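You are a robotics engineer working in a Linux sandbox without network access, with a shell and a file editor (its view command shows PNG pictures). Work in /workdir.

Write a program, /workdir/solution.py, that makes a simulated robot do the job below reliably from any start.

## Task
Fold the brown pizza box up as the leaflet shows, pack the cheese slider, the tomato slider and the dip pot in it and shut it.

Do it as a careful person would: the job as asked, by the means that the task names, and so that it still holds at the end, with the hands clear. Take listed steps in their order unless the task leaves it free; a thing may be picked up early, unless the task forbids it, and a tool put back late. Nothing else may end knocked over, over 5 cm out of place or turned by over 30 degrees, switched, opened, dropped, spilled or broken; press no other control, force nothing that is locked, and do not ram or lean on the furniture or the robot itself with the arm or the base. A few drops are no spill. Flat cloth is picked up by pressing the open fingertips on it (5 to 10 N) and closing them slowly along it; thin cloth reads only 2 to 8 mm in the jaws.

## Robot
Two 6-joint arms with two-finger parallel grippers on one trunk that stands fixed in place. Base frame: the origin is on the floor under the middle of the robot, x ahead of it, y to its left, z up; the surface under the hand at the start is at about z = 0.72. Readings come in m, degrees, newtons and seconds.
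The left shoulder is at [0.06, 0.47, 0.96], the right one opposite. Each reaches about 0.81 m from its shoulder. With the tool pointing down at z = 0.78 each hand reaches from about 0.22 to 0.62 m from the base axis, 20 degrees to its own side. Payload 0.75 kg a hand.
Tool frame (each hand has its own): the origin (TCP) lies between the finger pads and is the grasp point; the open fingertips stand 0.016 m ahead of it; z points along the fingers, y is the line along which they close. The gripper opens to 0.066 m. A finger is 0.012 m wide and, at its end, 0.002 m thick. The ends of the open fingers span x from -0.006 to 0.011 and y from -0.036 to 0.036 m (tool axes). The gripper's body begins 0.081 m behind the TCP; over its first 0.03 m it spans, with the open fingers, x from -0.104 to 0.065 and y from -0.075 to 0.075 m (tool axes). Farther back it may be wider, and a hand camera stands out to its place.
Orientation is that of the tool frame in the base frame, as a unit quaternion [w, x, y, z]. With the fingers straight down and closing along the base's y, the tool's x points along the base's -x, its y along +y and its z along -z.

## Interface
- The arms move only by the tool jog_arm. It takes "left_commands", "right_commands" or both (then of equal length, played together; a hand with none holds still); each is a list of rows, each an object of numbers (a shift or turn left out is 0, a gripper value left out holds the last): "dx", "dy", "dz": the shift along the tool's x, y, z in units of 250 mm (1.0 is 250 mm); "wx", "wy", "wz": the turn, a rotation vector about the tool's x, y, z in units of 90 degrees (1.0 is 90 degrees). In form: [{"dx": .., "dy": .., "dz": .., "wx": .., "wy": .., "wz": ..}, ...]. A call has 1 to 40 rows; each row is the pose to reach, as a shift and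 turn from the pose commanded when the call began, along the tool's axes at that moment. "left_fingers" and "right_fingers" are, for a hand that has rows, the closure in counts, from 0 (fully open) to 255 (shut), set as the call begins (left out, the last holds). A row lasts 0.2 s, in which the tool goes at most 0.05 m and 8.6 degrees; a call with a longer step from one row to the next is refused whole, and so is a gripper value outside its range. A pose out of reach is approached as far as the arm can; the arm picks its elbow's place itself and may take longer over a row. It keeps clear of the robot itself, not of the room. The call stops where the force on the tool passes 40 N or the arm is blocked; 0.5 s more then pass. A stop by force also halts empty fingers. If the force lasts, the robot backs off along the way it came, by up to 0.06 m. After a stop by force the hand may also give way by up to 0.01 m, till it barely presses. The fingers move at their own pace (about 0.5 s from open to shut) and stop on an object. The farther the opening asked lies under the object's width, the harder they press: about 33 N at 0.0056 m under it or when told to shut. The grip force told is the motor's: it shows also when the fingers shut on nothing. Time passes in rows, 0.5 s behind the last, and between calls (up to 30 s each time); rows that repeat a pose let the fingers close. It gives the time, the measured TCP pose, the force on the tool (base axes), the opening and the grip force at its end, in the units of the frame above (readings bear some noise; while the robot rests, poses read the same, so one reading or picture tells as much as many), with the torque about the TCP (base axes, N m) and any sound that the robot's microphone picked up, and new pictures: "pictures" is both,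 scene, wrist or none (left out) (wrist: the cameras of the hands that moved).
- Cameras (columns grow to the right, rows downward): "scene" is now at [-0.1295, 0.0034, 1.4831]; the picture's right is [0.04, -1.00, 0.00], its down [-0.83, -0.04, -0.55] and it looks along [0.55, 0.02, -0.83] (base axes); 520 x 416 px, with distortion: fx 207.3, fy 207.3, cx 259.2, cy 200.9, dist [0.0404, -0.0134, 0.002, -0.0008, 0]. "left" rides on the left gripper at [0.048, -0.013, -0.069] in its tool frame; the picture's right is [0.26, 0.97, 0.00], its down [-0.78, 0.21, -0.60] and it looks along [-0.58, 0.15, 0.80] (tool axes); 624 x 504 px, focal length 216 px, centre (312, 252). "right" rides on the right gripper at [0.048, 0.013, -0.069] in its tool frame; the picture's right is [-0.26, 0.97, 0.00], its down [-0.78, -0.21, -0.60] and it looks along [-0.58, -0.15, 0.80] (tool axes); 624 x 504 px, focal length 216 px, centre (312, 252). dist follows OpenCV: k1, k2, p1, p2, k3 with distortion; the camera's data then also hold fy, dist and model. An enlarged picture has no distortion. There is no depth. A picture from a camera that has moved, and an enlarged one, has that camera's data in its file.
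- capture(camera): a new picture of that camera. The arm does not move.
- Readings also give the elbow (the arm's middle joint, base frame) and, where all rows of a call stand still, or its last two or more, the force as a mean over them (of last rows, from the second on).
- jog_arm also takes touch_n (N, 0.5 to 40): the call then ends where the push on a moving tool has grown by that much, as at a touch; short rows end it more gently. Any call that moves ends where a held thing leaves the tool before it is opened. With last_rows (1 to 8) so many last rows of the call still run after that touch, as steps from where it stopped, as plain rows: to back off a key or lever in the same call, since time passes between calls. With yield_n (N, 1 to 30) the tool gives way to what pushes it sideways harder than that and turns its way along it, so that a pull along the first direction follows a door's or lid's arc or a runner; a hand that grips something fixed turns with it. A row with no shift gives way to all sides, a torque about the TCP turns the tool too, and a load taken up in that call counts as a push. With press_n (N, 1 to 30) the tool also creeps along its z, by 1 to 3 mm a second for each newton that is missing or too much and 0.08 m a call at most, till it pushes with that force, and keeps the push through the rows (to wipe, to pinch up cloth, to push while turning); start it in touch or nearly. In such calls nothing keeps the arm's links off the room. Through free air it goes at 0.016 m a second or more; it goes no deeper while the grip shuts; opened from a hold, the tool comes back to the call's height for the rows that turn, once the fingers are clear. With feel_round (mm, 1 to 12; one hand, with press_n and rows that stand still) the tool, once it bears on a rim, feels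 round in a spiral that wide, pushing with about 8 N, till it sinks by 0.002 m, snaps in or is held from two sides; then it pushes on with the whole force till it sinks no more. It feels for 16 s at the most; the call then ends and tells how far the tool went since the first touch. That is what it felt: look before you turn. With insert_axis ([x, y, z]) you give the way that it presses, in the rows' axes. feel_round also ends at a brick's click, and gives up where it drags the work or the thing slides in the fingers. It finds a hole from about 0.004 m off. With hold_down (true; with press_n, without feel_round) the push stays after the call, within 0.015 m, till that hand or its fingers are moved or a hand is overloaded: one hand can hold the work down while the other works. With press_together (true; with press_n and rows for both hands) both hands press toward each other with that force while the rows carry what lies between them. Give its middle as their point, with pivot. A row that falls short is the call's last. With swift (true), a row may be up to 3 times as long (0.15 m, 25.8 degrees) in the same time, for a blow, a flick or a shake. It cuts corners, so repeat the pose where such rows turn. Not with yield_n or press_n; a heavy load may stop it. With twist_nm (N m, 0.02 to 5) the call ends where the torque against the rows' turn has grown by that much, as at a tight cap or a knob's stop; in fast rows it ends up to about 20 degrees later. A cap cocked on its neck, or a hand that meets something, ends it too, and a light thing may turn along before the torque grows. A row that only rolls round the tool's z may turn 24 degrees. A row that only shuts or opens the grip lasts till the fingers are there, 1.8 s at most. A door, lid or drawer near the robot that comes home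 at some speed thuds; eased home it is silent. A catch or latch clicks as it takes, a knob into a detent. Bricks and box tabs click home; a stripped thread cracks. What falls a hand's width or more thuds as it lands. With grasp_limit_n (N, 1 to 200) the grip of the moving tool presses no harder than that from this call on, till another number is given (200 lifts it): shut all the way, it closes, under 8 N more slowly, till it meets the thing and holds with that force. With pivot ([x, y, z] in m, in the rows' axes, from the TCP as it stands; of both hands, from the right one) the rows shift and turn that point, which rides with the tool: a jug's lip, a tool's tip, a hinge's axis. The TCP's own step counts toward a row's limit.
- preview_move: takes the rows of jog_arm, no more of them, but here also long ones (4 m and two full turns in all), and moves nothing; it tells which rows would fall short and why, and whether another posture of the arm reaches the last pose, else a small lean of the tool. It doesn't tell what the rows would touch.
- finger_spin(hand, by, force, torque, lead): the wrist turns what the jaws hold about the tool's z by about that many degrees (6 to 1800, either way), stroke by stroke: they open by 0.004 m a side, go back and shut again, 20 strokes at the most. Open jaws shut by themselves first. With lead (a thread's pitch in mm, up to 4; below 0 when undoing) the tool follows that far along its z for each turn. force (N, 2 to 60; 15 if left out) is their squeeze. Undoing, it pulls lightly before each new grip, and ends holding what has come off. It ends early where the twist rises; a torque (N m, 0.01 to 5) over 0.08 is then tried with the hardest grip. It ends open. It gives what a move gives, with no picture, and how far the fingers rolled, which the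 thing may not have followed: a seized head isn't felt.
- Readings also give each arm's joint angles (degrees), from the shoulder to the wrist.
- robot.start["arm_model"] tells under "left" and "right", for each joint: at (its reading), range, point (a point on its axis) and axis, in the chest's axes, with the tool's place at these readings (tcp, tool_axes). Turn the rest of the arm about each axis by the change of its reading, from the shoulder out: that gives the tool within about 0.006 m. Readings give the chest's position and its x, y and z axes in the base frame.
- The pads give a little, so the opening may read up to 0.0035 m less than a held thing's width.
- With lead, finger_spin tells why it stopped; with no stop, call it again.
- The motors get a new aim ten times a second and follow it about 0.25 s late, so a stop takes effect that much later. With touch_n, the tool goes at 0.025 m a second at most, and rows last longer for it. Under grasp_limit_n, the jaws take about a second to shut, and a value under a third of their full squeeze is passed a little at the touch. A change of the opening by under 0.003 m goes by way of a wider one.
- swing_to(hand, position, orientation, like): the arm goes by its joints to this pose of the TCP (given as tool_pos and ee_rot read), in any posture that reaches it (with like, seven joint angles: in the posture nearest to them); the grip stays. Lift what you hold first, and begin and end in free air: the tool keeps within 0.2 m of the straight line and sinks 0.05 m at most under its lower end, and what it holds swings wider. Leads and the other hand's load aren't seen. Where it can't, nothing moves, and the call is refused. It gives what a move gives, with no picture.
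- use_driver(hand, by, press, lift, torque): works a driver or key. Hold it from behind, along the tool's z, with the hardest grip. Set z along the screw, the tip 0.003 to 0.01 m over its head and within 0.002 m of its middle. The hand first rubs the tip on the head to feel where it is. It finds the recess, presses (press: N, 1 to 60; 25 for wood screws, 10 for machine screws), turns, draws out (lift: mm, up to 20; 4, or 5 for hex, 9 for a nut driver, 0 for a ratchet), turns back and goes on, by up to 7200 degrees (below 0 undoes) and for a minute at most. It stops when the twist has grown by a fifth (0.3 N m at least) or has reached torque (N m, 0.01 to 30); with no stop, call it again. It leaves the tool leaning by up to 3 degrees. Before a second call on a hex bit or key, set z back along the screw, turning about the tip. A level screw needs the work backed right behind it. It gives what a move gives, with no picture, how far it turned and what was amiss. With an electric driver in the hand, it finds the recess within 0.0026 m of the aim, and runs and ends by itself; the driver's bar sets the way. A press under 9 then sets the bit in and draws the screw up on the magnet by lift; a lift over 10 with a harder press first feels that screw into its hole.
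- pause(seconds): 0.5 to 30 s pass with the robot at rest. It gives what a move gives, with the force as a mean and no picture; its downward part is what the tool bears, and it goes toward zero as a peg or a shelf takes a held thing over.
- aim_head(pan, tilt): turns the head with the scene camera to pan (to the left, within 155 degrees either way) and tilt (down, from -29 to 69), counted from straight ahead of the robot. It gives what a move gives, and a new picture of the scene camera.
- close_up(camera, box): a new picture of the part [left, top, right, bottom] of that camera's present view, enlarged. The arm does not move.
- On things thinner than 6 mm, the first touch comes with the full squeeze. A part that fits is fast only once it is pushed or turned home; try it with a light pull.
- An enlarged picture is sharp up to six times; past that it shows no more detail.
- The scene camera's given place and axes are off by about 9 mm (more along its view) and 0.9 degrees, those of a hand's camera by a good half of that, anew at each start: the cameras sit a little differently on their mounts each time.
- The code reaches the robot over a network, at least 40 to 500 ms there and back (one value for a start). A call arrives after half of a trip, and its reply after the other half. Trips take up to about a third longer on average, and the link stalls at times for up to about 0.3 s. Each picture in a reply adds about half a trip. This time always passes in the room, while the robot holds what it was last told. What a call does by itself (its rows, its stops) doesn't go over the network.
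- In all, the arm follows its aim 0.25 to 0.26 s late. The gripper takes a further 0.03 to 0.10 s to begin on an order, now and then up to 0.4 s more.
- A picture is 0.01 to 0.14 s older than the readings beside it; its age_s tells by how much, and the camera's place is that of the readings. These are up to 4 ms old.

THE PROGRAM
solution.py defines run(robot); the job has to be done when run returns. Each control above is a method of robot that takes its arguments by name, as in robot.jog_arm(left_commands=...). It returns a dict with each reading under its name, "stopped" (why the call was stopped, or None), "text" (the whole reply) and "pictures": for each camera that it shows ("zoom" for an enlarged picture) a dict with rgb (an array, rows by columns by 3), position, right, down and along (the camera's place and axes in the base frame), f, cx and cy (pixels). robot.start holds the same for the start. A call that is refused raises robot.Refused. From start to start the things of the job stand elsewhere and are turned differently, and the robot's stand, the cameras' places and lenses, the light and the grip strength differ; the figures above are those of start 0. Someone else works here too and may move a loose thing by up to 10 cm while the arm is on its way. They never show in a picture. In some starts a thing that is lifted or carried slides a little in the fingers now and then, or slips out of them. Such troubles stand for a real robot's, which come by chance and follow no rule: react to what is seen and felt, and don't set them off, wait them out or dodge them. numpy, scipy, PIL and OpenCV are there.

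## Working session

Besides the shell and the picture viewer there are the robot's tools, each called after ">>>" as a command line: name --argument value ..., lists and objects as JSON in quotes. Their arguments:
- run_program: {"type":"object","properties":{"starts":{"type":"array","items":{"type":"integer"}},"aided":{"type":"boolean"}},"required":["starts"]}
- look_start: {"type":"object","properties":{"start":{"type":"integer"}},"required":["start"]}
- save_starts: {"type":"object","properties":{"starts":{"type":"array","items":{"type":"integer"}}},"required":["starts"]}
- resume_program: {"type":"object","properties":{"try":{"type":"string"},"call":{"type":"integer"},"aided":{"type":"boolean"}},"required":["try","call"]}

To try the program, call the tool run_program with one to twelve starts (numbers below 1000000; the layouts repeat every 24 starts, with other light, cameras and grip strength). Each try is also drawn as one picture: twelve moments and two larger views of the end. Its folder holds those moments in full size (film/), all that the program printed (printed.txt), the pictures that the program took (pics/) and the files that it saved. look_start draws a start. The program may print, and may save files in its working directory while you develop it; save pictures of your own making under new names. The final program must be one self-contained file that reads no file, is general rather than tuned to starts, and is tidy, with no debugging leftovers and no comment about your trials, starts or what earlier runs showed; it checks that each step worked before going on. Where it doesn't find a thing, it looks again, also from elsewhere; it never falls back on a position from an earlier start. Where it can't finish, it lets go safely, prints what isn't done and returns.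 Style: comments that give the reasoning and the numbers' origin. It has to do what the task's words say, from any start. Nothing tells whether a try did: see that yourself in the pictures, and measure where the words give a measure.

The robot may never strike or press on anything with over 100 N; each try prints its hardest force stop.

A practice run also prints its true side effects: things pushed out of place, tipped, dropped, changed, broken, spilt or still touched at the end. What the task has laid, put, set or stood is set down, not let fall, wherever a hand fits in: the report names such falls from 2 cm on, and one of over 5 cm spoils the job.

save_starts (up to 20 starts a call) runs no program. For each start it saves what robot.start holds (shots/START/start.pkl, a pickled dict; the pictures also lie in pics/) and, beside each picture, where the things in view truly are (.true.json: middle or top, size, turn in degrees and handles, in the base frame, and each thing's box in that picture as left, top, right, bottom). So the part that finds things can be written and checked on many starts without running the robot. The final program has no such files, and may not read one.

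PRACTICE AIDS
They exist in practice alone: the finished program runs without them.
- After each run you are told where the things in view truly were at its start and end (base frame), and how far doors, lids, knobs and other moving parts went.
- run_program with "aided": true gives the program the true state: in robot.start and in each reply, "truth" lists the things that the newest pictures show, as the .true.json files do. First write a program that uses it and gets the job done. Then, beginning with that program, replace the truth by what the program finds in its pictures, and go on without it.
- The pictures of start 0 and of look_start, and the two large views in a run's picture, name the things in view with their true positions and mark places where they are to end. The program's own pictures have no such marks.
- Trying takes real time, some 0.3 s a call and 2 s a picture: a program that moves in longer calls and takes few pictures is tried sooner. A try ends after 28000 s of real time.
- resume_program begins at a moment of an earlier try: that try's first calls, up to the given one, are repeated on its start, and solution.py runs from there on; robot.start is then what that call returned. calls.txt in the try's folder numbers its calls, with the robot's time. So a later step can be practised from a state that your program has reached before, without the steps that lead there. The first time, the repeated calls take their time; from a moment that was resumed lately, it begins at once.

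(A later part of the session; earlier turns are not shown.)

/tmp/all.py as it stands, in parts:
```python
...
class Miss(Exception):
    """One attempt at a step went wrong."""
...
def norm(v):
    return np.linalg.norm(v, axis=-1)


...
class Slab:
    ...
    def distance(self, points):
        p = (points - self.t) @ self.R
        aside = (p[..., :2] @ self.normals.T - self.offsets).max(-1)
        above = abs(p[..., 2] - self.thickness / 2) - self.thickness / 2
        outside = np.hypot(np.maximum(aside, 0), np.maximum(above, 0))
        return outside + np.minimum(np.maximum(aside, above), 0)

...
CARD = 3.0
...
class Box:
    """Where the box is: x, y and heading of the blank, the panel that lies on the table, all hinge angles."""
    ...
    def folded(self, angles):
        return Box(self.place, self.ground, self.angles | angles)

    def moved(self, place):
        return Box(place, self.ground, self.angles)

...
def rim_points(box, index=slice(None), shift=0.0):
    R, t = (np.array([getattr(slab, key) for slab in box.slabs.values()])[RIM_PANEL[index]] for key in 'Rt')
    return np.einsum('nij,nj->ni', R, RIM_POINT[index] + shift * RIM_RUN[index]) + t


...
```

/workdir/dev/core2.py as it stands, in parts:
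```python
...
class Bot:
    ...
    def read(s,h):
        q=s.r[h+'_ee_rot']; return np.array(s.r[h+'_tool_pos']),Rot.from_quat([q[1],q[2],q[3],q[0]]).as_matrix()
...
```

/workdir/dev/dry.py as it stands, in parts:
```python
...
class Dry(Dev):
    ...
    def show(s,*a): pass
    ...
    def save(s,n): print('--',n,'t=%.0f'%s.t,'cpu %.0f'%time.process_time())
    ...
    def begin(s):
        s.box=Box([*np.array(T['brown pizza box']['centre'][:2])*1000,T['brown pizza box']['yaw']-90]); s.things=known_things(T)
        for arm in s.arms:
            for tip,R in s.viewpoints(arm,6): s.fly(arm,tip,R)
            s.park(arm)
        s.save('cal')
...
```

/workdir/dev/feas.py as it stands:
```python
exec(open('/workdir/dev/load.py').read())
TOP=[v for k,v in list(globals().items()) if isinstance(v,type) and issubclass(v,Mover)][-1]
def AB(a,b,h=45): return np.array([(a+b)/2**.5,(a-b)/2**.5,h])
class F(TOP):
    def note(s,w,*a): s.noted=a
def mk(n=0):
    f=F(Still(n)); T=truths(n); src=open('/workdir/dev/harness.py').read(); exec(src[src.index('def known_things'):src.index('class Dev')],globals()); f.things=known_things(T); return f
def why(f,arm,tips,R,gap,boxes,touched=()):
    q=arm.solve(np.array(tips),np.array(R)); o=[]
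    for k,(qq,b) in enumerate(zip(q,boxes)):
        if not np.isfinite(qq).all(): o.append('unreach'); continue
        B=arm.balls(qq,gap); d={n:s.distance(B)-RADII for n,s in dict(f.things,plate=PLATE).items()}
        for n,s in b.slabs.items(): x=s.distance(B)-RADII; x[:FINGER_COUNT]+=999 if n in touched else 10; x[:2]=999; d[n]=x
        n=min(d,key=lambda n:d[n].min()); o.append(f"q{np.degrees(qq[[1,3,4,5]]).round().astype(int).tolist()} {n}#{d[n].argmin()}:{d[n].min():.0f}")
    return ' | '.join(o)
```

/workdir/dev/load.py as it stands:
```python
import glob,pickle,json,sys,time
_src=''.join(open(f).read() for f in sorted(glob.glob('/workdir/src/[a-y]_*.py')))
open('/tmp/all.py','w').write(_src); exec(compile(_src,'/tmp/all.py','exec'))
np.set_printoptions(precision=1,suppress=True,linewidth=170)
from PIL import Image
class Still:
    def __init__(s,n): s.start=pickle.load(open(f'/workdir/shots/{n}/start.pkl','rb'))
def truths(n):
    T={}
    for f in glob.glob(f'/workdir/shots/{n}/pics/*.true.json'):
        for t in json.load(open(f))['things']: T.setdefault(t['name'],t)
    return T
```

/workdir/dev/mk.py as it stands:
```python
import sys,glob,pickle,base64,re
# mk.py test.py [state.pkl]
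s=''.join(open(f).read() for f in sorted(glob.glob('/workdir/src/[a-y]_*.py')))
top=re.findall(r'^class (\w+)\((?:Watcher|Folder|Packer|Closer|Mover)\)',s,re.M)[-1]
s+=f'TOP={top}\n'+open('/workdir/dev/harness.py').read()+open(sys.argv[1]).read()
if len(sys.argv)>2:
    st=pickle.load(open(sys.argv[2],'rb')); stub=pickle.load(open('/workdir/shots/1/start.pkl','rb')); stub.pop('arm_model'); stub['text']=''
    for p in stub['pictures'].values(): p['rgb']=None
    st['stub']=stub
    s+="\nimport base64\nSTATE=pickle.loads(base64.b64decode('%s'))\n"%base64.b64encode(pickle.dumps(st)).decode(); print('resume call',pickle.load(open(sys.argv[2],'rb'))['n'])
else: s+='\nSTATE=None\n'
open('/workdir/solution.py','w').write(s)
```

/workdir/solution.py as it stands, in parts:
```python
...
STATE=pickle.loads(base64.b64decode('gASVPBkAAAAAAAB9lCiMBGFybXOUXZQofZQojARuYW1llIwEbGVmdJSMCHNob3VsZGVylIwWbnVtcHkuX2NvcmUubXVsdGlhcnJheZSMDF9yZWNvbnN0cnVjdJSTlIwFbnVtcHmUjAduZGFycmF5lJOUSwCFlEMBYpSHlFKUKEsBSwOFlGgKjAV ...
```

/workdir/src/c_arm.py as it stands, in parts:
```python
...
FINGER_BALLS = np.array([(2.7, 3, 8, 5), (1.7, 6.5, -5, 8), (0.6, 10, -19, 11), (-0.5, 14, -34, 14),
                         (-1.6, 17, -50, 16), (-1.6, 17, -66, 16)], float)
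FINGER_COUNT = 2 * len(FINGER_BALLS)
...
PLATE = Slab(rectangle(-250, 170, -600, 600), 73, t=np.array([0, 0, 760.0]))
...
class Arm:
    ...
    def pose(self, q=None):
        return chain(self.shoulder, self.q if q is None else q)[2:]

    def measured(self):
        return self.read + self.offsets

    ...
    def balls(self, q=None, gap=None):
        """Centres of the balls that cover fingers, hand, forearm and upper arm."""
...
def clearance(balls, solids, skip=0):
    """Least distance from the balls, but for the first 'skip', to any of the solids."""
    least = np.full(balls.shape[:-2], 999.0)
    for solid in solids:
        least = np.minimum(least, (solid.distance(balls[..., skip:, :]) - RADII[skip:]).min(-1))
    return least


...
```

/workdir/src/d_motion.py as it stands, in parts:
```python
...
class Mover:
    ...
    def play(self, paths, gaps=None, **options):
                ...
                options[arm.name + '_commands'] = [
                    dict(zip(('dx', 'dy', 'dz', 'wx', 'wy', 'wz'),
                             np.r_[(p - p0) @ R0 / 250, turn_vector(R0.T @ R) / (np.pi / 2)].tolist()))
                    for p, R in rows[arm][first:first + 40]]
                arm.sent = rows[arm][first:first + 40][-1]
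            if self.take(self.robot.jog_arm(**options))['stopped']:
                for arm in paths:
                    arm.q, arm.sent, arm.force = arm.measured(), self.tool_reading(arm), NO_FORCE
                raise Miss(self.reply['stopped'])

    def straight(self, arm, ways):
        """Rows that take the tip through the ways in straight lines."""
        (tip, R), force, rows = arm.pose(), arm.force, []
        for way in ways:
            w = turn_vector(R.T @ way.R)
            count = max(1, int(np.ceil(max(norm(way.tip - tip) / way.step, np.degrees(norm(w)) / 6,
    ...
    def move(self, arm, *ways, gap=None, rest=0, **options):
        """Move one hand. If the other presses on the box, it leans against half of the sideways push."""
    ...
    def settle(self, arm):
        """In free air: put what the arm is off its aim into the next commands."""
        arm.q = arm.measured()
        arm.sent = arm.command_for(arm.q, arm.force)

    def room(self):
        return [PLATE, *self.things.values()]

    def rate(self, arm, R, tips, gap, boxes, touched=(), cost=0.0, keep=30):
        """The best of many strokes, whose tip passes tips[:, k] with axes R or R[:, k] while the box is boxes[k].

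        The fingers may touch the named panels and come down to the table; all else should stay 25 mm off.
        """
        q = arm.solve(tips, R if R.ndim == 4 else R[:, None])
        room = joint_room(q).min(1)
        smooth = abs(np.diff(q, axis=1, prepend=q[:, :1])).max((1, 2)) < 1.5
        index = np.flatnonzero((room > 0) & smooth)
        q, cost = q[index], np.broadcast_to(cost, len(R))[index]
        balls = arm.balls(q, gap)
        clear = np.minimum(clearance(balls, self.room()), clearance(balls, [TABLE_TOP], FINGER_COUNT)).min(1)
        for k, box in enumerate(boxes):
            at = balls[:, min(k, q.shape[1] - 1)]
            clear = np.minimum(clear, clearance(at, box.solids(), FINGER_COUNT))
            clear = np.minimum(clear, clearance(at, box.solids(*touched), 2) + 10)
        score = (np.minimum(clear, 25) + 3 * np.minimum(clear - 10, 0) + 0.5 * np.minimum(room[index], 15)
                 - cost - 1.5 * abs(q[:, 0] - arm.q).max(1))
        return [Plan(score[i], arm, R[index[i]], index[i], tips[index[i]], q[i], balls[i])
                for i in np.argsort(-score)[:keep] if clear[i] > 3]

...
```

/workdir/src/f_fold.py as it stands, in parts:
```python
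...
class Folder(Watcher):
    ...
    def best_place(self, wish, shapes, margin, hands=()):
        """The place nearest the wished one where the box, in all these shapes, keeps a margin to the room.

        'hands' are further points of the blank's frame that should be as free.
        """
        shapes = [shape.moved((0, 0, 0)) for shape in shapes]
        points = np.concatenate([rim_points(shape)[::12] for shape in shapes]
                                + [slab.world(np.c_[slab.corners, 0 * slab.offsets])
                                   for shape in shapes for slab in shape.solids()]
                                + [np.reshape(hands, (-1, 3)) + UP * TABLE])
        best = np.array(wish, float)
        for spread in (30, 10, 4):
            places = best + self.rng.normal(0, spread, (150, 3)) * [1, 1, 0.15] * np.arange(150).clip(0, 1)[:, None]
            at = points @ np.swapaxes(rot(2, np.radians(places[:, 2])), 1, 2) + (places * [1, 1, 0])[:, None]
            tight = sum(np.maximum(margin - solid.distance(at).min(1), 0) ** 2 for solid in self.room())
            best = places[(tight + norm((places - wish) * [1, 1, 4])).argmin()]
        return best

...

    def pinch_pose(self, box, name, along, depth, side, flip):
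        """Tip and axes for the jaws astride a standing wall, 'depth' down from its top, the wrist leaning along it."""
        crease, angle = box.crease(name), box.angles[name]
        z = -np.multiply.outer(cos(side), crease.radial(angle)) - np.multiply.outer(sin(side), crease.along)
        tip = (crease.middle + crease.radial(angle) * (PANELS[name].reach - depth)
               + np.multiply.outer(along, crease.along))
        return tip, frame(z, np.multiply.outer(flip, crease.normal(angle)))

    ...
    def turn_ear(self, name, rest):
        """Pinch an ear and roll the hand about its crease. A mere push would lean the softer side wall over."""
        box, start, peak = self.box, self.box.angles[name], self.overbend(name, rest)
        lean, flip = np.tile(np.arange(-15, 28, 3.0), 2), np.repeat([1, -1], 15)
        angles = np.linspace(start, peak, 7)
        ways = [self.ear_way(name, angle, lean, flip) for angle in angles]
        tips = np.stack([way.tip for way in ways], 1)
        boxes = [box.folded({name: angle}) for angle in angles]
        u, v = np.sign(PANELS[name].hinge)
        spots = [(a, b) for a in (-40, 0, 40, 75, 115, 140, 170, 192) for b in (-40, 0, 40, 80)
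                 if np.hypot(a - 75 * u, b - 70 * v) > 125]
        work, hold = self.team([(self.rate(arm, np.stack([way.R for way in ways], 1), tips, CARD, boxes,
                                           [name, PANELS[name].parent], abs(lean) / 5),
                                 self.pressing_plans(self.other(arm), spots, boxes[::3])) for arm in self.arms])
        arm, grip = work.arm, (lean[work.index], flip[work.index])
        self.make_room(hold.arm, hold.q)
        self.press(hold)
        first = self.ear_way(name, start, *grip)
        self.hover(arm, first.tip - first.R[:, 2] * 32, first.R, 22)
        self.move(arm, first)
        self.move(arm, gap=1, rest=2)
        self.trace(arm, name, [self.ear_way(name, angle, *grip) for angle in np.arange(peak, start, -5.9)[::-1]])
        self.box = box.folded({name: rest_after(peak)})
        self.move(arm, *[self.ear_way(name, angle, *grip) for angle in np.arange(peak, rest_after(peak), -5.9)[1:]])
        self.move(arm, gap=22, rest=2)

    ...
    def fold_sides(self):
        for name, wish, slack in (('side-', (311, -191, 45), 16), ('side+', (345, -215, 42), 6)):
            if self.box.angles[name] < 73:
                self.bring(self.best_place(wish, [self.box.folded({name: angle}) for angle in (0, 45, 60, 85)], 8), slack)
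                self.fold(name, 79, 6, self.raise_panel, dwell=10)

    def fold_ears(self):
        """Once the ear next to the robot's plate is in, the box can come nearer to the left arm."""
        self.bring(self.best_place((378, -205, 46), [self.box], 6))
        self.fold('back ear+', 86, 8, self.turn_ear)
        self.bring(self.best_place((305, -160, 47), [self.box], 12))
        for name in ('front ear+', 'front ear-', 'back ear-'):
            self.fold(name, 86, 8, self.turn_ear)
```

```bash
cd /workdir; python3 - <<'E'
def sub(f,a,b):
    s=open(f).read(); assert s.count(a)==1,(f,a,s.count(a)); open(f,'w').write(s.replace(a,b))
sub('src/c_arm.py',"(-1.6, 17, -50, 16), (-1.6, 17, -66, 16)], float)","(12, 17.5, -44, 12), (-14, 17.5, -44, 12), (-1.6, 17, -62, 16)], float)")
sub('src/d_motion.py',"""        for k, box in enumerate(boxes):
            at = balls""","""        near = clear < 40       # the robot refuses commands that meet its plate, and those lack the offsets
        clear[near] = np.minimum(clear[near], clearance(arm.balls(q[near] - arm.offsets, gap), [PLATE]).min(1) + 2)
        for k, box in enumerate(boxes):
            at = balls""")
sub('src/d_motion.py',"""                raise Miss(self.reply['stopped'])
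""","""                raise Miss(self.reply['stopped'])
            for arm in paths:
                if f'{arm.name} hand out of reach' in self.reply['text'] and (
                        norm(arm.pose(arm.measured())[0] - arm.pose()[0]) > 9):
                    self.settle(arm)
                    raise Miss(f'the {arm.name} hand fell short')
""")
sub('src/f_fold.py',"tips, CARD, boxes,\n","tips, 18, boxes,\n")
sub('src/f_fold.py',"first.R, 22)","first.R, 18)")
sub('src/f_fold.py',"""            tight = sum(np.maximum(margin - solid.distance(at).min(1), 0) ** 2 for solid in self.room())
""","""            # If it cannot be helped, the tray may be nudged; the leaflet less so, and the plate not at all.
            tight = sum({'plate': 20, 'leaflet': 4}.get(name, 1) * np.maximum(margin - solid.distance(at).min(1), 0) ** 2
                        for name, solid in (self.things | {'plate': PLATE}).items())
""")
sub('src/f_fold.py',"self.best_place((378, -205, 46), [self.box], 6)","self.best_place((378, -205, 46), [self.box], 5, [(-152, 142, 90)])")
sub('src/f_fold.py',"        self.move(arm, gap=1, rest=2)\n","        self.pinch(arm)\n")
sub('src/f_fold.py',"    def pinch_pose(","""    def pinch(self, arm):
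        self.move(arm, gap=1, rest=2)

    def pinch_pose(""")
E
cat > /tmp/p.py <<'E'
exec(open('/workdir/dev/feas.py').read())
ab=lambda p:np.r_[(p[0]+p[1])/2**.5,(p[0]-p[1])/2**.5,p[2]].round()
for n in (1,11,20,7,9,18):
    f=mk(n); f.box=Box((311,-191,45),angles={'side+':82,'side-':82}); out=f'{n:2d}'
    for e in ('back ear+','front ear+', 'front ear-', 'back ear-'):
        if e[-1]=='+':
            p=f.best_place((378,-205,46),[f.box],5,[(-152,142,90)]) if e[0]=='b' else f.best_place((305,-160,47),[f.box],12); f.box=f.box.moved(p); out+=f' {p.round()}'
            if e[0]=='b': out+=' '+' '.join('%s %.0f'%(k[:2],f.things[k].distance(rim_points(f.box)).min()) for k in('tray','leaflet') if k in f.things)
        f.make_room=lambda *a:1/0
        try: f.turn_ear(e,86)
        except ZeroDivisionError: out+=f' | {f.noted[0]:.0f}{f.noted[1].arm.name[0]} {f.noted[1].score:.0f} {f.noted[2].score:.0f} lean {-15+3*(f.noted[1].index%15)}'
        except Miss: out+=' | none'
        f.box=f.box.folded({e:86})
    print(out)
E
python3 /tmp/p.py
```

```text
 1 [ 383. -207.   43.] tr -3 le 5 | 60r 17 13 lean 6 [ 321. -180.   51.] | 87l 27 30 lean 12 | 86r 26 30 lean 18 | 90r 31 30 lean 0
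11 [ 390. -218.   48.] tr -3 le 1 | 75r 19 26 lean 6 [ 320. -182.   49.] | 87l 26 31 lean 12 | 86r 25 30 lean 21 | 90r 31 30 lean 0
20 [ 383. -207.   47.] tr -3 le 26 | 61r 16 15 lean 6 [ 320. -195.   50.] | 85l 25 30 lean 12 | 86r 26 30 lean 18 | 90r 31 30 lean 0
 7 [ 385. -218.   43.] le 14 | 64r 18 16 lean 6 [ 320. -162.   46.] | 89l 29 30 lean 12 | 89r 29 29 lean -3 | 91r 31 30 lean 0
 9 [ 384. -230.   45.] tr 7 le 30 | 59r 17 12 lean 6 [ 319. -180.   48.] | 87l 27 30 lean 12 | 86r 27 29 lean 0 | 91r 31 30 lean 0
18 [ 383. -204.   46.] le 8 | 73r 16 27 lean 6 [ 320. -162.   46.] | 89l 28 30 lean 12 | 88r 29 29 lean -3 | 91r 31 30 lean 0
```

```bash
cd /workdir; python3 - <<'E'
def sub(f,a,b):
    s=open(f).read(); assert s.count(a)==1,(f,a,s.count(a)); open(f,'w').write(s.replace(a,b))
sub('src/f_fold.py',"""            tight = sum({'plate': 20, 'leaflet': 4}.get(name, 1) * np.maximum(margin - solid.distance(at).min(1), 0) ** 2
""","""            tight = sum({'plate': 20, 'leaflet': 4}.get(name, 0.3) * norm(np.maximum(margin - solid.distance(at), 0)) ** 2
""")
sub('src/f_fold.py',"""for a in (-40, 0, 40, 75, 115, 140, 170, 192) for b in (-40, 0, 40, 80)
                 if np.hypot(a - 75 * u, b - 70 * v) > 125]
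""","""for a in (-40, 0, 40) for b in (-40, 0, 40) if np.hypot(a - 75 * u, b - 70 * v) > 125]
        spots += [(a, b) for a in (165, 178, 190) for b in (55, 68, 80)]
""")
E
python3 /tmp/p.py; cat > dev/t1.py <<'E'
def test(d):
    if not STATE: d.begin()
    d.fine=8
    d.fold_sides(); d.save('sides')
    d.fine=9
    def pinch(arm):
        for g in (6,3,2) if not d.peaks.get('front ear+') else (2,):
            d.move(arm,gap=g,rest=3); d.show(arm,'pinch %d'%g)
    d.pinch=pinch
    d.fold_ears(); d.save('ears')
E
python3 dev/mk.py dev/t1.py runs/030_start1/state_sides.pkl; N=2 python3 dev/crash.py
```

```text
 1 [ 383. -207.   43.] tr -3 le 5 | 59r 17 12 lean 6 [ 320. -179.   48.] | 87l 27 30 lean 12 | 87r 27 30 lean 0 | 91r 31 30 lean 0
11 [ 383. -223.   49.] tr -3 le 0 | 72r 16 26 lean 6 [ 319. -175.   46.] | 88l 27 31 lean 12 | 88r 28 30 lean 0 | 91r 31 30 lean 0
20 [ 384. -210.   46.] tr -3 le 27 | 62r 17 16 lean 6 [ 320. -194.   50.] | 85l 25 30 lean 12 | 86r 26 30 lean 15 | 90r 31 30 lean 0
 7 [ 383. -207.   46.] le 13 | 64r 16 18 lean 6 [ 320. -162.   46.] | 89l 29 30 lean 12 | 90r 29 30 lean 0 | 91r 31 30 lean 0
 9 [ 384. -213.   46.] tr -3 le 36 | 62r 17 15 lean 6 [ 319. -175.   46.] | 88l 27 30 lean 12 | 88r 28 30 lean 0 | 91r 31 30 lean 0
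18 [ 383. -204.   46.] le 8 | 73r 16 27 lean 6 [ 320. -162.   46.] | 89l 28 30 lean 12 | 89r 29 30 lean 0 | 91r 31 30 lean 0
resume call 128
199 END t=166
```

>>> resume_program --try "030_start1" --call 128 --aided true

```text
start 1: the program ran to its end; ended at 742 s after 203 calls; force stops 1, the hardest at 41 N; side effects: none; picture: runs/033_start1/film.png
truly, at the start (base frame, m): brown pizza box middle [0.288, -0.219, 0.721], turned 149.0 degrees; cheese slider middle [0.539, 0.097, 0.745], turned 143.0 degrees; brown pizza box inside top [0.287, -0.221, 0.723], turned 149.0 degrees; tomato slider middle [0.487, 0.027, 0.745], turned -177.0 degrees; dip pot middle [0.592, 0.168, 0.738], turned 143.0 degrees; brown pizza box front wall middle [0.35, -0.118, 0.721], turned to -0.0 degrees (shut 90.0, open 0.0); brown pizza box left front ear middle [0.455, -0.184, 0.721], turned to -0.0 degrees (shut 90.0, open 0.0); brown pizza box left side middle [0.394, -0.284, 0.721], turned to 0.0 degrees (shut 90.0, open 0.0); brown pizza box wall top middle [0.366, -0.091, 0.721], turned to -0.0 degrees (shut 90.0, open 0.0); brown pizza box inner wall middle [0.382, -0.065, 0.721], turned to -0.0 degrees (shut 90.0, open 0.0); brown pizza box right front ear middle [0.243, -0.055, 0.721], turned to -0.0 degrees (shut 90.0, open 0.0); order tray middle [0.539, 0.097, 0.724], turned 143.0 degrees; brown pizza box back wall middle [0.226, -0.321, 0.721], turned to -0.0 degrees (shut 90.0, open 0.0); brown pizza box right side middle [0.182, -0.155, 0.721], turned to 0.0 degrees (shut 90.0, open 0.0); brown pizza box left back ear middle [0.333, -0.384, 0.721], turned to 0.0 degrees (shut 90.0, open 0.0); pizza box leaflet middle [0.407, -0.51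, 0.853], turned -131.0 degrees
truly, at the end (base frame, m): brown pizza box middle [0.37, -0.189, 0.722], turned 143.0 degrees; cheese slider middle [0.555, 0.104, 0.745], turned 146.0 degrees; brown pizza box inside top [0.369, -0.19, 0.724], turned 143.0 degrees; tomato slider middle [0.509, 0.036, 0.745], turned -177.0 degrees; dip pot middle [0.604, 0.177, 0.738], turned 146.0 degrees; brown pizza box left back ear middle [0.386, -0.349, 0.746], turned to -3.9 degrees (shut 90.0, open 0.0); brown pizza box right front ear middle [0.371, -0.049, 0.753], turned to 34.9 degrees (shut 90.0, open 0.0); brown pizza box left side middle [0.456, -0.254, 0.747], turned to 66.0 degrees (shut 90.0, open 0.0); brown pizza box back wall middle [0.298, -0.284, 0.722], turned to 0.4 degrees (shut 90.0, open 0.0); brown pizza box inner wall middle [0.479, -0.045, 0.727], turned to 2.4 degrees (shut 90.0, open 0.0); brown pizza box wall top middle [0.461, -0.069, 0.724], turned to 2.7 degrees (shut 90.0, open 0.0); brown pizza box front wall middle [0.442, -0.094, 0.723], turned to 0.9 degrees (shut 90.0, open 0.0); brown pizza box right back ear middle [0.256, -0.22, 0.753], turned to 79.0 degrees (shut 90.0, open 0.0); brown pizza box left lid wing middle [0.318, -0.446, 0.722], turned to 1.1 degrees (shut 90.0, open 0.0); brown pizza box lid middle [0.229, -0.375, 0.722], turned to 0.1 degrees (shut 90.0, open 0.0); brown pizza box left front ear middle [0.491, -0.163, 0.76], turned to 79.2 degrees (shut 90.0, open 0.0)
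truly, parts that move: brown pizza box front wall turns from 90 (shut) to 0 (open) degrees: -0 at the start, -2.8 to 4.7 on the way, 0.9 at the end; brown pizza box left front ear turns from 90 (shut) to 0 (open) degrees: -0 at the start, -16.3 to 142.4 on the way, 79.2 at the end; brown pizza box left side turns from 90 (shut) to 0 (open) degrees: 0 at the start, 0 to 82.6 on the way, 66 at the end; brown pizza box wall top turns from 90 (shut) to 0 (open) degrees: -0 at the start, -2 to 13.4 on the way, 2.7 at the end; brown pizza box inner wall turns from 90 (shut) to 0 (open) degrees: -0 at the start, -0 to 10.6 on the way, 2.4 at the end; brown pizza box right front ear turns from 90 (shut) to 0 (open) degrees: -0 at the start, -0.6 to 100.1 on the way, 34.9 at the end; brown pizza box back wall turns from 90 (shut) to 0 (open) degrees: -0 at the start, -7.8 to 4.5 on the way, 0.4 at the end; brown pizza box right side turns from 90 (shut) to 0 (open) degrees: 0 at the start, 0 to 90.4 on the way, 81.3 at the end
Failed to fold the front ear+ (stopped in row 9 (left hand): the held thing left the tool; the commanded pose is now the measured one), looking again.
Failed to fold the front ear- (stopped in row 8 (left hand): the force on the tool passed its limit at 41 N (the readings are from after the stop); the commanded pose is now the measured one), looking again.
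Failed to fold the front ear- (stopped in row 8 (right hand): the held thing left the tool; the commanded pose is now the measured one), looking again.
```

```bash
cd /workdir; cat $(ls -d runs/*|tail -1)/log.txt | cut -c1-170
```

```text
128 STATE sides t=0
139    T look [ 382.8 -210.8   42.2]  BE+=-1 FE+=-1 S+=82 S-=83
139 team 53 apart 85: r 14 at [-129.   99.] z [0.09, -0.11] q [ 58.  19. 127.  -2.  40.  18.] | l 10 at [178.  68.] z [0.01, -0.43] q [-52.  62.  53.   4.  40.  34.]
147   pinch 6 r tip [-128.1   98.2   39.7] err [ 0.7 -0.7 -0.5] ff [0. 0. 0.] F [1.  1.7 0.9] gap 5.7 grip 0.3
148   pinch 3 r tip [-129.2   97.7   39.7] err [-0.4 -1.3 -0.5] ff [0. 0. 0.] F [-0.1  0.5  0.7] gap 3.1 grip 1.7
149   pinch 2 r tip [-129.    97.    39.4] err [-0.3 -2.  -0.8] ff [0. 0. 0.] F [1.2 1.3 0.9] gap 2.9 grip 3.4
149   start r tip [-129.    97.    39.4] err [-0.3 -2.  -0.8] ff [0. 0. 0.] F [1.2 1.3 0.9] gap 2.9 grip 3.4
150   back ear+=49.2 r tip [-115.4   67.6   40.4] err [-0.7 -0.4 -1.4] ff [0. 0. 0.] F [-3.3  1.6  2.2] gap 2.9 grip 3.5
151   back ear+=101.7 r tip [-82.2  58.5  40. ] err [-2.5 -0.5 -2.3] ff [0. 0. 0.] F [-5.4  1.5  2.2] gap 2.9 grip 3.2
152   back ear+=150.0 r tip [-56.5  76.   39. ] err [-3.2 -1.9 -2.3] ff [0. 0. 0.] F [-5.6 -0.8  2.7] gap 3.1 grip 4.3
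158    T look [ 383.8 -211.5   42.7]  BE+=80 FE+=-1 S+=82
169    T look [ 320.1 -161.8   46.3]  BE+=80 FE+=-1 S+=82 S-=82
169 team 87 apart 30: l 27 at [130.  99.] z [-0.18, -0.16] q [ -64.   53.   62.   13.   68. -116.] | r 30 at [ -0. -40.] z [-0.08, 0.17] q [ 39.  37. 102.  12.  47.  64.]
176   pinch 2 l tip [132.5  98.6  38.1] err [ 2.2 -0.3 -2.3] ff [0. 0. 0.] F [-1.2 -1.3  3.5] gap 2.9 grip 3.6
176   start l tip [132.5  98.6  38.1] err [ 2.2 -0.3 -2.3] ff [0. 0. 0.] F [-1.2 -1.3  3.5] gap 2.9 grip 3.6
177   front ear+=45.8 l tip [118.9  65.7  39.6] err [ 3.1 -1.1 -2.5] ff [0. 0. 0.] F [0.6 0.5 1.4] gap 3.1 grip 3.1
178 | stopped in row 9 (left hand): the held thing left the tool; the commanded pose is now the measured one
178 miss fold the front ear+ stopped in row 9 (left hand): the held thing left the tool; the commanded pose is now the measured one
182    T look [ 322.7 -162.5   44.8] dz 38 BE+=80 BW=1 FE+=98 L=1 S+=69 S-=82
182 team 88 apart 30: r 29 at [127. -99.] z [0.0, 0.05] q [37. 50. 65.  3. 65. -9.] | l 30 at [178.  80.] z [-0.13, -0.12] q [-51.  53.  69.  -9.  51. -81.]
185 | stopped in row 8 (left hand): the force on the tool passed its limit at 41 N (the readings are from after the stop); the commanded pose is now the measured one
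185 miss fold the front ear- stopped in row 8 (left hand): the force on the tool passed its limit at 41 N (the readings are from after the stop); the commanded pose is no
189    T look [ 374.5 -155.7   53.1] dz 4 BE+=79 BW=1 FE+=34 FW=2 IW=1 S+=82 S-=82 WT=1
189 team 85 apart 88: r 26 at [130. -99.] z [-0.18, 0.16] q [ 35.  53.  61.   8.  56. 159.] | l 29 at [178.  80.] z [-0.1, -0.35] q [-50.  47.  84.  -2.  28. -34.]
196   pinch 2 r tip [ 130.2 -101.7   39.8] err [-0.2 -3.  -0.7] ff [0. 0. 0.] F [-6.7  3.1  2.1] gap 1.6 grip 0.1
196   start r tip [ 130.2 -101.7   39.8] err [-0.2 -3.  -0.7] ff [0. 0. 0.] F [-6.7  3.1  2.1] gap 1.6 grip 0.1
197   front ear-=-6.3 r tip [115.2 -74.1  41.3] err [-0.6 -7.3 -0.8] ff [0. 0. 0.] F [-4.3  3.   1.9] gap 1.8 grip 0.2
198   front ear-=-3.4 r tip [ 79.7 -62.8  42.5] err [ 0.4 -5.4 -0.1] ff [0. 0. 0.] F [-6.5  2.8  1.6] gap 1.8 grip 0.0
199   front ear-=-3.3 r tip [ 52.2 -76.6  41.2] err [ 0.2  0.5 -0.4] ff [0. 0. 0.] F [-6.5  4.2  2.7] gap 1.6 grip 0.1
205    T look [ 373.3 -155.7   51.7] dz 4 BE+=79 BW=1 FE+=35 FE-=-3 FW=2 IW=1 S+=82 S-=66 WT=1
205 team 85 apart 48: r 24 at [ 127. -101.] z [0.0, 0.05] q [ 36.  63.  39.   3.  78. 166.] | l 31 at [178.  80.] z [0.0, -0.21] q [-51.  52.  71.   4.  45. -49.]
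212   pinch 2 r tip [ 124.5 -103.1   38.2] err [-2.6 -2.4 -1.9] ff [0. 0. 0.] F [-7.1  1.9  2.2] gap 1.3 grip 0.0
212   start r tip [ 124.5 -103.1   38.2] err [-2.6 -2.4 -1.9] ff [0. 0. 0.] F [-7.1  1.9  2.2] gap 1.3 grip 0.0
213   front ear-=-4.1 r tip [112.4 -74.8  41.4] err [-1.3 -5.7 -0.3] ff [0. 0. 0.] F [ 9.2 -2.2 -2.3] gap 1.3 grip 0.1
214   front ear-=-3.5 r tip [ 79.  -64.6  42.2] err [-1.  -4.2  0.1] ff [0. 0. 0.] F [ 7.1 -0.5 -2.2] gap 1.3 grip 0.0
215   front ear-=-3.4 r tip [ 54.2 -78.4  41.5] err [-0.4  0.2  0.3] ff [0. 0. 0.] F [ 7.7 -0.1 -3. ] gap 1.0 grip 0.0
221    T look [ 373.3 -156.9   51.8] dz 4 BE+=79 BW=1 FE+=35 FE-=-3 FW=2 S+=82 S-=66
221 team 83 apart 64: r 24 at [ 127. -101.] z [-0.0, 0.05] q [ 36.  63.  40.   3.  78. 166.] | l 29 at [165.  80.] z [-0.06, -0.31] q [ -52.   49.   79.    1.   34. -116.
228   pinch 2 r tip [127.1 -96.   38.1] err [-0.1  4.8 -1.9] ff [0. 0. 0.] F [-6.1  2.4  1.1] gap 2.9 grip 3.8
228   start r tip [127.1 -96.   38.1] err [-0.1  4.8 -1.9] ff [0. 0. 0.] F [-6.1  2.4  1.1] gap 2.9 grip 3.8
229   front ear-=45.5 r tip [115.5 -63.6  41.9] err [1.8 5.5 0.2] ff [0. 0. 0.] F [ 9.6 -2.1 -2. ] gap 3.1 grip 4.4
230   front ear-=100.8 r tip [ 79.5 -53.3  41.5] err [-0.4  7.1 -0.7] ff [0. 0. 0.] F [ 7.6 -1.  -1.4] gap 2.9 grip 2.7
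231   front ear-=142.4 r tip [ 57.3 -72.6  42.9] err [2.6 6.  1.7] ff [0. 0. 0.] F [ 7.1 -0.1 -2. ] gap 3.9 grip 7.4
237    T look [ 374.9 -157.5   52.8] dz 3 BE+=79 BW=1 FE+=35 FE-=76 FW=2 IW=2 S+=82 S-=75 WT=2
237 team 92 apart 63: r 32 at [ 98. -61.] z [0.0, 0.05] q [38. 53. 59.  3. 68. 89.] | l 30 at [165.  80.] z [0.01, -0.36] q [ -54.   48.   82.   13.   30. -121.]
244   pinch 2 r tip [ 94.4 -62.1  40. ] err [-3.4 -1.3 -2.1] ff [0. 0. 0.] F [-3.5  0.3  1.5] gap 2.6 grip 4.4
244   start r tip [ 94.4 -62.1  40. ] err [-3.4 -1.3 -2.1] ff [0. 0. 0.] F [-3.5  0.3  1.5] gap 2.6 grip 4.4
245   front ear-=123.4 r tip [ 69.4 -66.9  44.8] err [ 2.5 -1.   2.9] ff [0. 0. 0.] F [ 8.4 -1.3 -2.3] gap 2.9 grip 4.7
246   front ear-=136.4 r tip [ 66.4 -75.3  50.8] err [15.8 12.7 10.1] ff [0. 0. 0.] F [13.6  3.6 -3.4] gap 7.8 grip 32.7
247 | stopped in row 8 (right hand): the held thing left the tool; the commanded pose is now the measured one
247 miss fold the front ear- stopped in row 8 (right hand): the held thing left the tool; the commanded pose is now the measured one
251    T look [ 383.3 -180.5   60.4] dz 85 BE+=79 FE+=35 FE-=118 FW=-1 IW=1 S+=82 S-=60
251 team 89 apart 169: r 29 at [-127.  -99.] z [0.0, 0.05] q [ 20.  26. 114.   3.  42. -44.] | l 31 at [178.  80.] z [0.04, -0.24] q [ -56.   52.   71.   12.   45. -134.]
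258   pinch 2 r tip [-128.4 -100.5   42. ] err [-1.2 -1.7  1.8] ff [0. 0. 0.] F [-0.7 -0.   3.3] gap 1.6 grip 1.1
258   start r tip [-128.4 -100.5   42. ] err [-1.2 -1.7  1.8] ff [0. 0. 0.] F [-0.7 -0.   3.3] gap 1.6 grip 1.1
259   back ear-=-4.3 r tip [-115.8  -71.5   43.6] err [-2.  -2.4  1.9] ff [0. 0. 0.] F [-2.4  0.8  0.6] gap 1.3 grip 0.1
260   back ear-=-3.9 r tip [-83.9 -62.5  42.3] err [-3.9 -2.   0.2] ff [0. 0. 0.] F [-4.9  1.8  2. ] gap 1.3 grip 0.0
261   back ear-=-3.8 r tip [-57.4 -78.1  41.1] err [-2.8  0.6 -0.1] ff [0. 0. 0.] F [-2.9  4.   0.9] gap 1.0 grip 0.1
267    T look [ 372.9 -181.5   53.7] dz 4 BE+=79 BE-=-4 FE+=35 FE-=79 FW=1 IW=2 S+=81 S-=66 W-=1
267 team 89 apart 172: r 30 at [-127. -101.] z [0.0, 0.05] q [ 20.  23. 120.   4.  39. -40.] | l 29 at [165.  80.] z [-0.23, -0.13] q [ -50.   55.   65.  -14.   50. -152.
274   pinch 2 r tip [-128.2 -100.2   41.2] err [-1.1  0.8  1.2] ff [0. 0. 0.] F [ 1.  -0.7  0.9] gap 2.6 grip 0.1
274   start r tip [-128.2 -100.2   41.2] err [-1.1  0.8  1.2] ff [0. 0. 0.] F [ 1.  -0.7  0.9] gap 2.6 grip 0.1
275   back ear-=-3.7 r tip [-117.9  -68.    41.9] err [-4.1  1.1  0.2] ff [0. 0. 0.] F [-3.4  1.1  1. ] gap 2.6 grip 0.1
276   back ear-=-3.7 r tip [-83.9 -60.   42.8] err [-4.   0.4  0.7] ff [0. 0. 0.] F [-3.4  1.   1.4] gap 2.6 grip 0.1
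277   back ear-=-3.7 r tip [-57.6 -77.   41.3] err [-2.9  1.7  0.1] ff [0. 0. 0.] F [-4.   2.3  0.9] gap 2.6 grip 0.0
283    T look [ 372.8 -182.1   53.5]  BE+=79 BE-=-4 FE+=35 FE-=79 FW=1 IW=2 S+=81 S-=66 WT=2 W-=1
283 team 88 apart 184: r 30 at [-127. -101.] z [0.0, 0.05] q [ 20.  23. 120.   4.  39. -40.] | l 29 at [190.  80.] z [0.1, -0.45] q [ -56.   49.   82.   30.   29. -117.]
290   pinch 2 r tip [-127.1 -100.7   38.7] err [-0.   0.3 -1.3] ff [0. 0. 0.] F [ 0.5 -0.6  0.8] gap 2.9 grip 0.1
290   start r tip [-127.1 -100.7   38.7] err [-0.   0.3 -1.3] ff [0. 0. 0.] F [ 0.5 -0.6  0.8] gap 2.9 grip 0.1
291   back ear-=-3.9 r tip [-114.5  -67.9   40.2] err [-0.7  1.2 -1.5] ff [0. 0. 0.] F [-3.   1.6  2.2] gap 2.9 grip 0.0
292   back ear-=-3.9 r tip [-81.5 -60.1  40.4] err [-1.6  0.3 -1.7] ff [0. 0. 0.] F [-3.6  1.7  1.6] gap 2.9 grip 0.1
293   back ear-=-3.9 r tip [-57.1 -78.8  39.6] err [-2.5 -0.1 -1.6] ff [0. 0. 0.] F [-3.1  1.1  0.7] gap 2.9 grip 0.0
299    T look [ 371.9 -182.    53.2]  BE+=79 BE-=-4 FE+=35 FE-=79 FW=1 IW=2 S-=66 WT=2 W-=1
299 team 89 apart 183: r 30 at [-127. -101.] z [-0.0, 0.05] q [ 20.  22. 121.   4.  39. -40.] | l 29 at [178.  80.] z [0.05, -0.4] q [ -56.   50.   79.   20.   31. -126.]
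306   pinch 2 r tip [-128.7  -99.8   37. ] err [-1.6  1.4 -3. ] ff [0. 0. 0.] F [-0.4  0.3  1.4] gap 1.8 grip 0.1
306   start r tip [-128.7  -99.8   37. ] err [-1.6  1.4 -3. ] ff [0. 0. 0.] F [-0.4  0.3  1.4] gap 1.8 grip 0.1
307   back ear-=-3.9 r tip [-115.1  -68.1   38.7] err [-1.4  1.  -3. ] ff [0. 0. 0.] F [-4.1  0.2  0.3] gap 1.8 grip 0.0
308   back ear-=-3.9 r tip [-82.4 -60.   39.1] err [-2.5  0.4 -3.1] ff [0. 0. 0.] F [-3.2  0.9  1.2] gap 1.8 grip 0.1
309   back ear-=-3.9 r tip [-56.7 -77.2  37.6] err [-2.1  1.5 -3.6] ff [0. 0. 0.] F [-3.1  2.   1. ] gap 1.8 grip 0.1
315    T look [ 371.5 -182.5   53.3]  BE+=79 BE-=-4 FE+=35 FW=1 IW=2 S+=81 S-=66 WT=3 W-=1
315 team 90 apart 182: r 30 at [-127. -101.] z [0.0, 0.05] q [ 20.  22. 121.   4.  39. -40.] | l 30 at [178.  80.] z [-0.05, -0.25] q [ -53.   53.   71.    2.   42. -103.
322   pinch 2 r tip [-129.7  -99.3   37.3] err [-2.6  1.9 -2.7] ff [0. 0. 0.] F [-1.   0.5  1.8] gap 1.6 grip 0.1
322   start r tip [-129.7  -99.3   37.3] err [-2.6  1.9 -2.7] ff [0. 0. 0.] F [-1.   0.5  1.8] gap 1.6 grip 0.1
323   back ear-=-3.9 r tip [-116.6  -68.4   39.4] err [-2.8  0.7 -2.3] ff [0. 0. 0.] F [-3.2  1.   0.6] gap 1.6 grip 0.1
324   back ear-=-3.9 r tip [-81.9 -60.6  39.6] err [-2.  -0.1 -2.5] ff [0. 0. 0.] F [-3.5  1.5  2. ] gap 1.6 grip 0.1
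325   back ear-=-3.9 r tip [-57.9 -78.1  39.6] err [-3.2  0.5 -1.6] ff [0. 0. 0.] F [-3.   1.9  1.5] gap 1.6 grip 0.1
331    T look [ 371.5 -182.8   53.3]  BE+=79 BE-=-4 FE+=35 FE-=79 FW=1 IW=2 S-=66 WT=3 W-=1
331 Traceback (most recent call last):
  File "solution.py", line 1324, in run
    try: test(d)
         ~~~~^^^
  File "solution.py", line 1337, in test
    d.fold_ears(); d.save('ears')
    ~~~~~~~~~~~^^
  File "solution.py", line 1221, in fold_ears
    self.fold(name, 86, 8, self.turn_ear)
    ~~~~~~~~~^^^^^^^^^^^^^^^^^^^^^^^^^^^^
  File "solution.py", line 1206, in fold
    self.insist(f'fold the {name}', lambda: self.box.angles[name] > rest - slack,
    ~~~~~~~~~~~^^^^^^^^^^^^^^^^^^^^^^^^^^^^^^^^^^^^^^^^^^^^^^^^^^^^^^^^^^^^^^^^^^
                lambda: how(name, rest, **options))
                ^^^^^^^^^^^^^^^^^^^^^^^^^^^^^^^^^^^
  File "solution.py", line 926, in insist
    raise GiveUp(f'could not {what}')
<run_path>.GiveUp: could not fold the back ear-

331 END t=740
```

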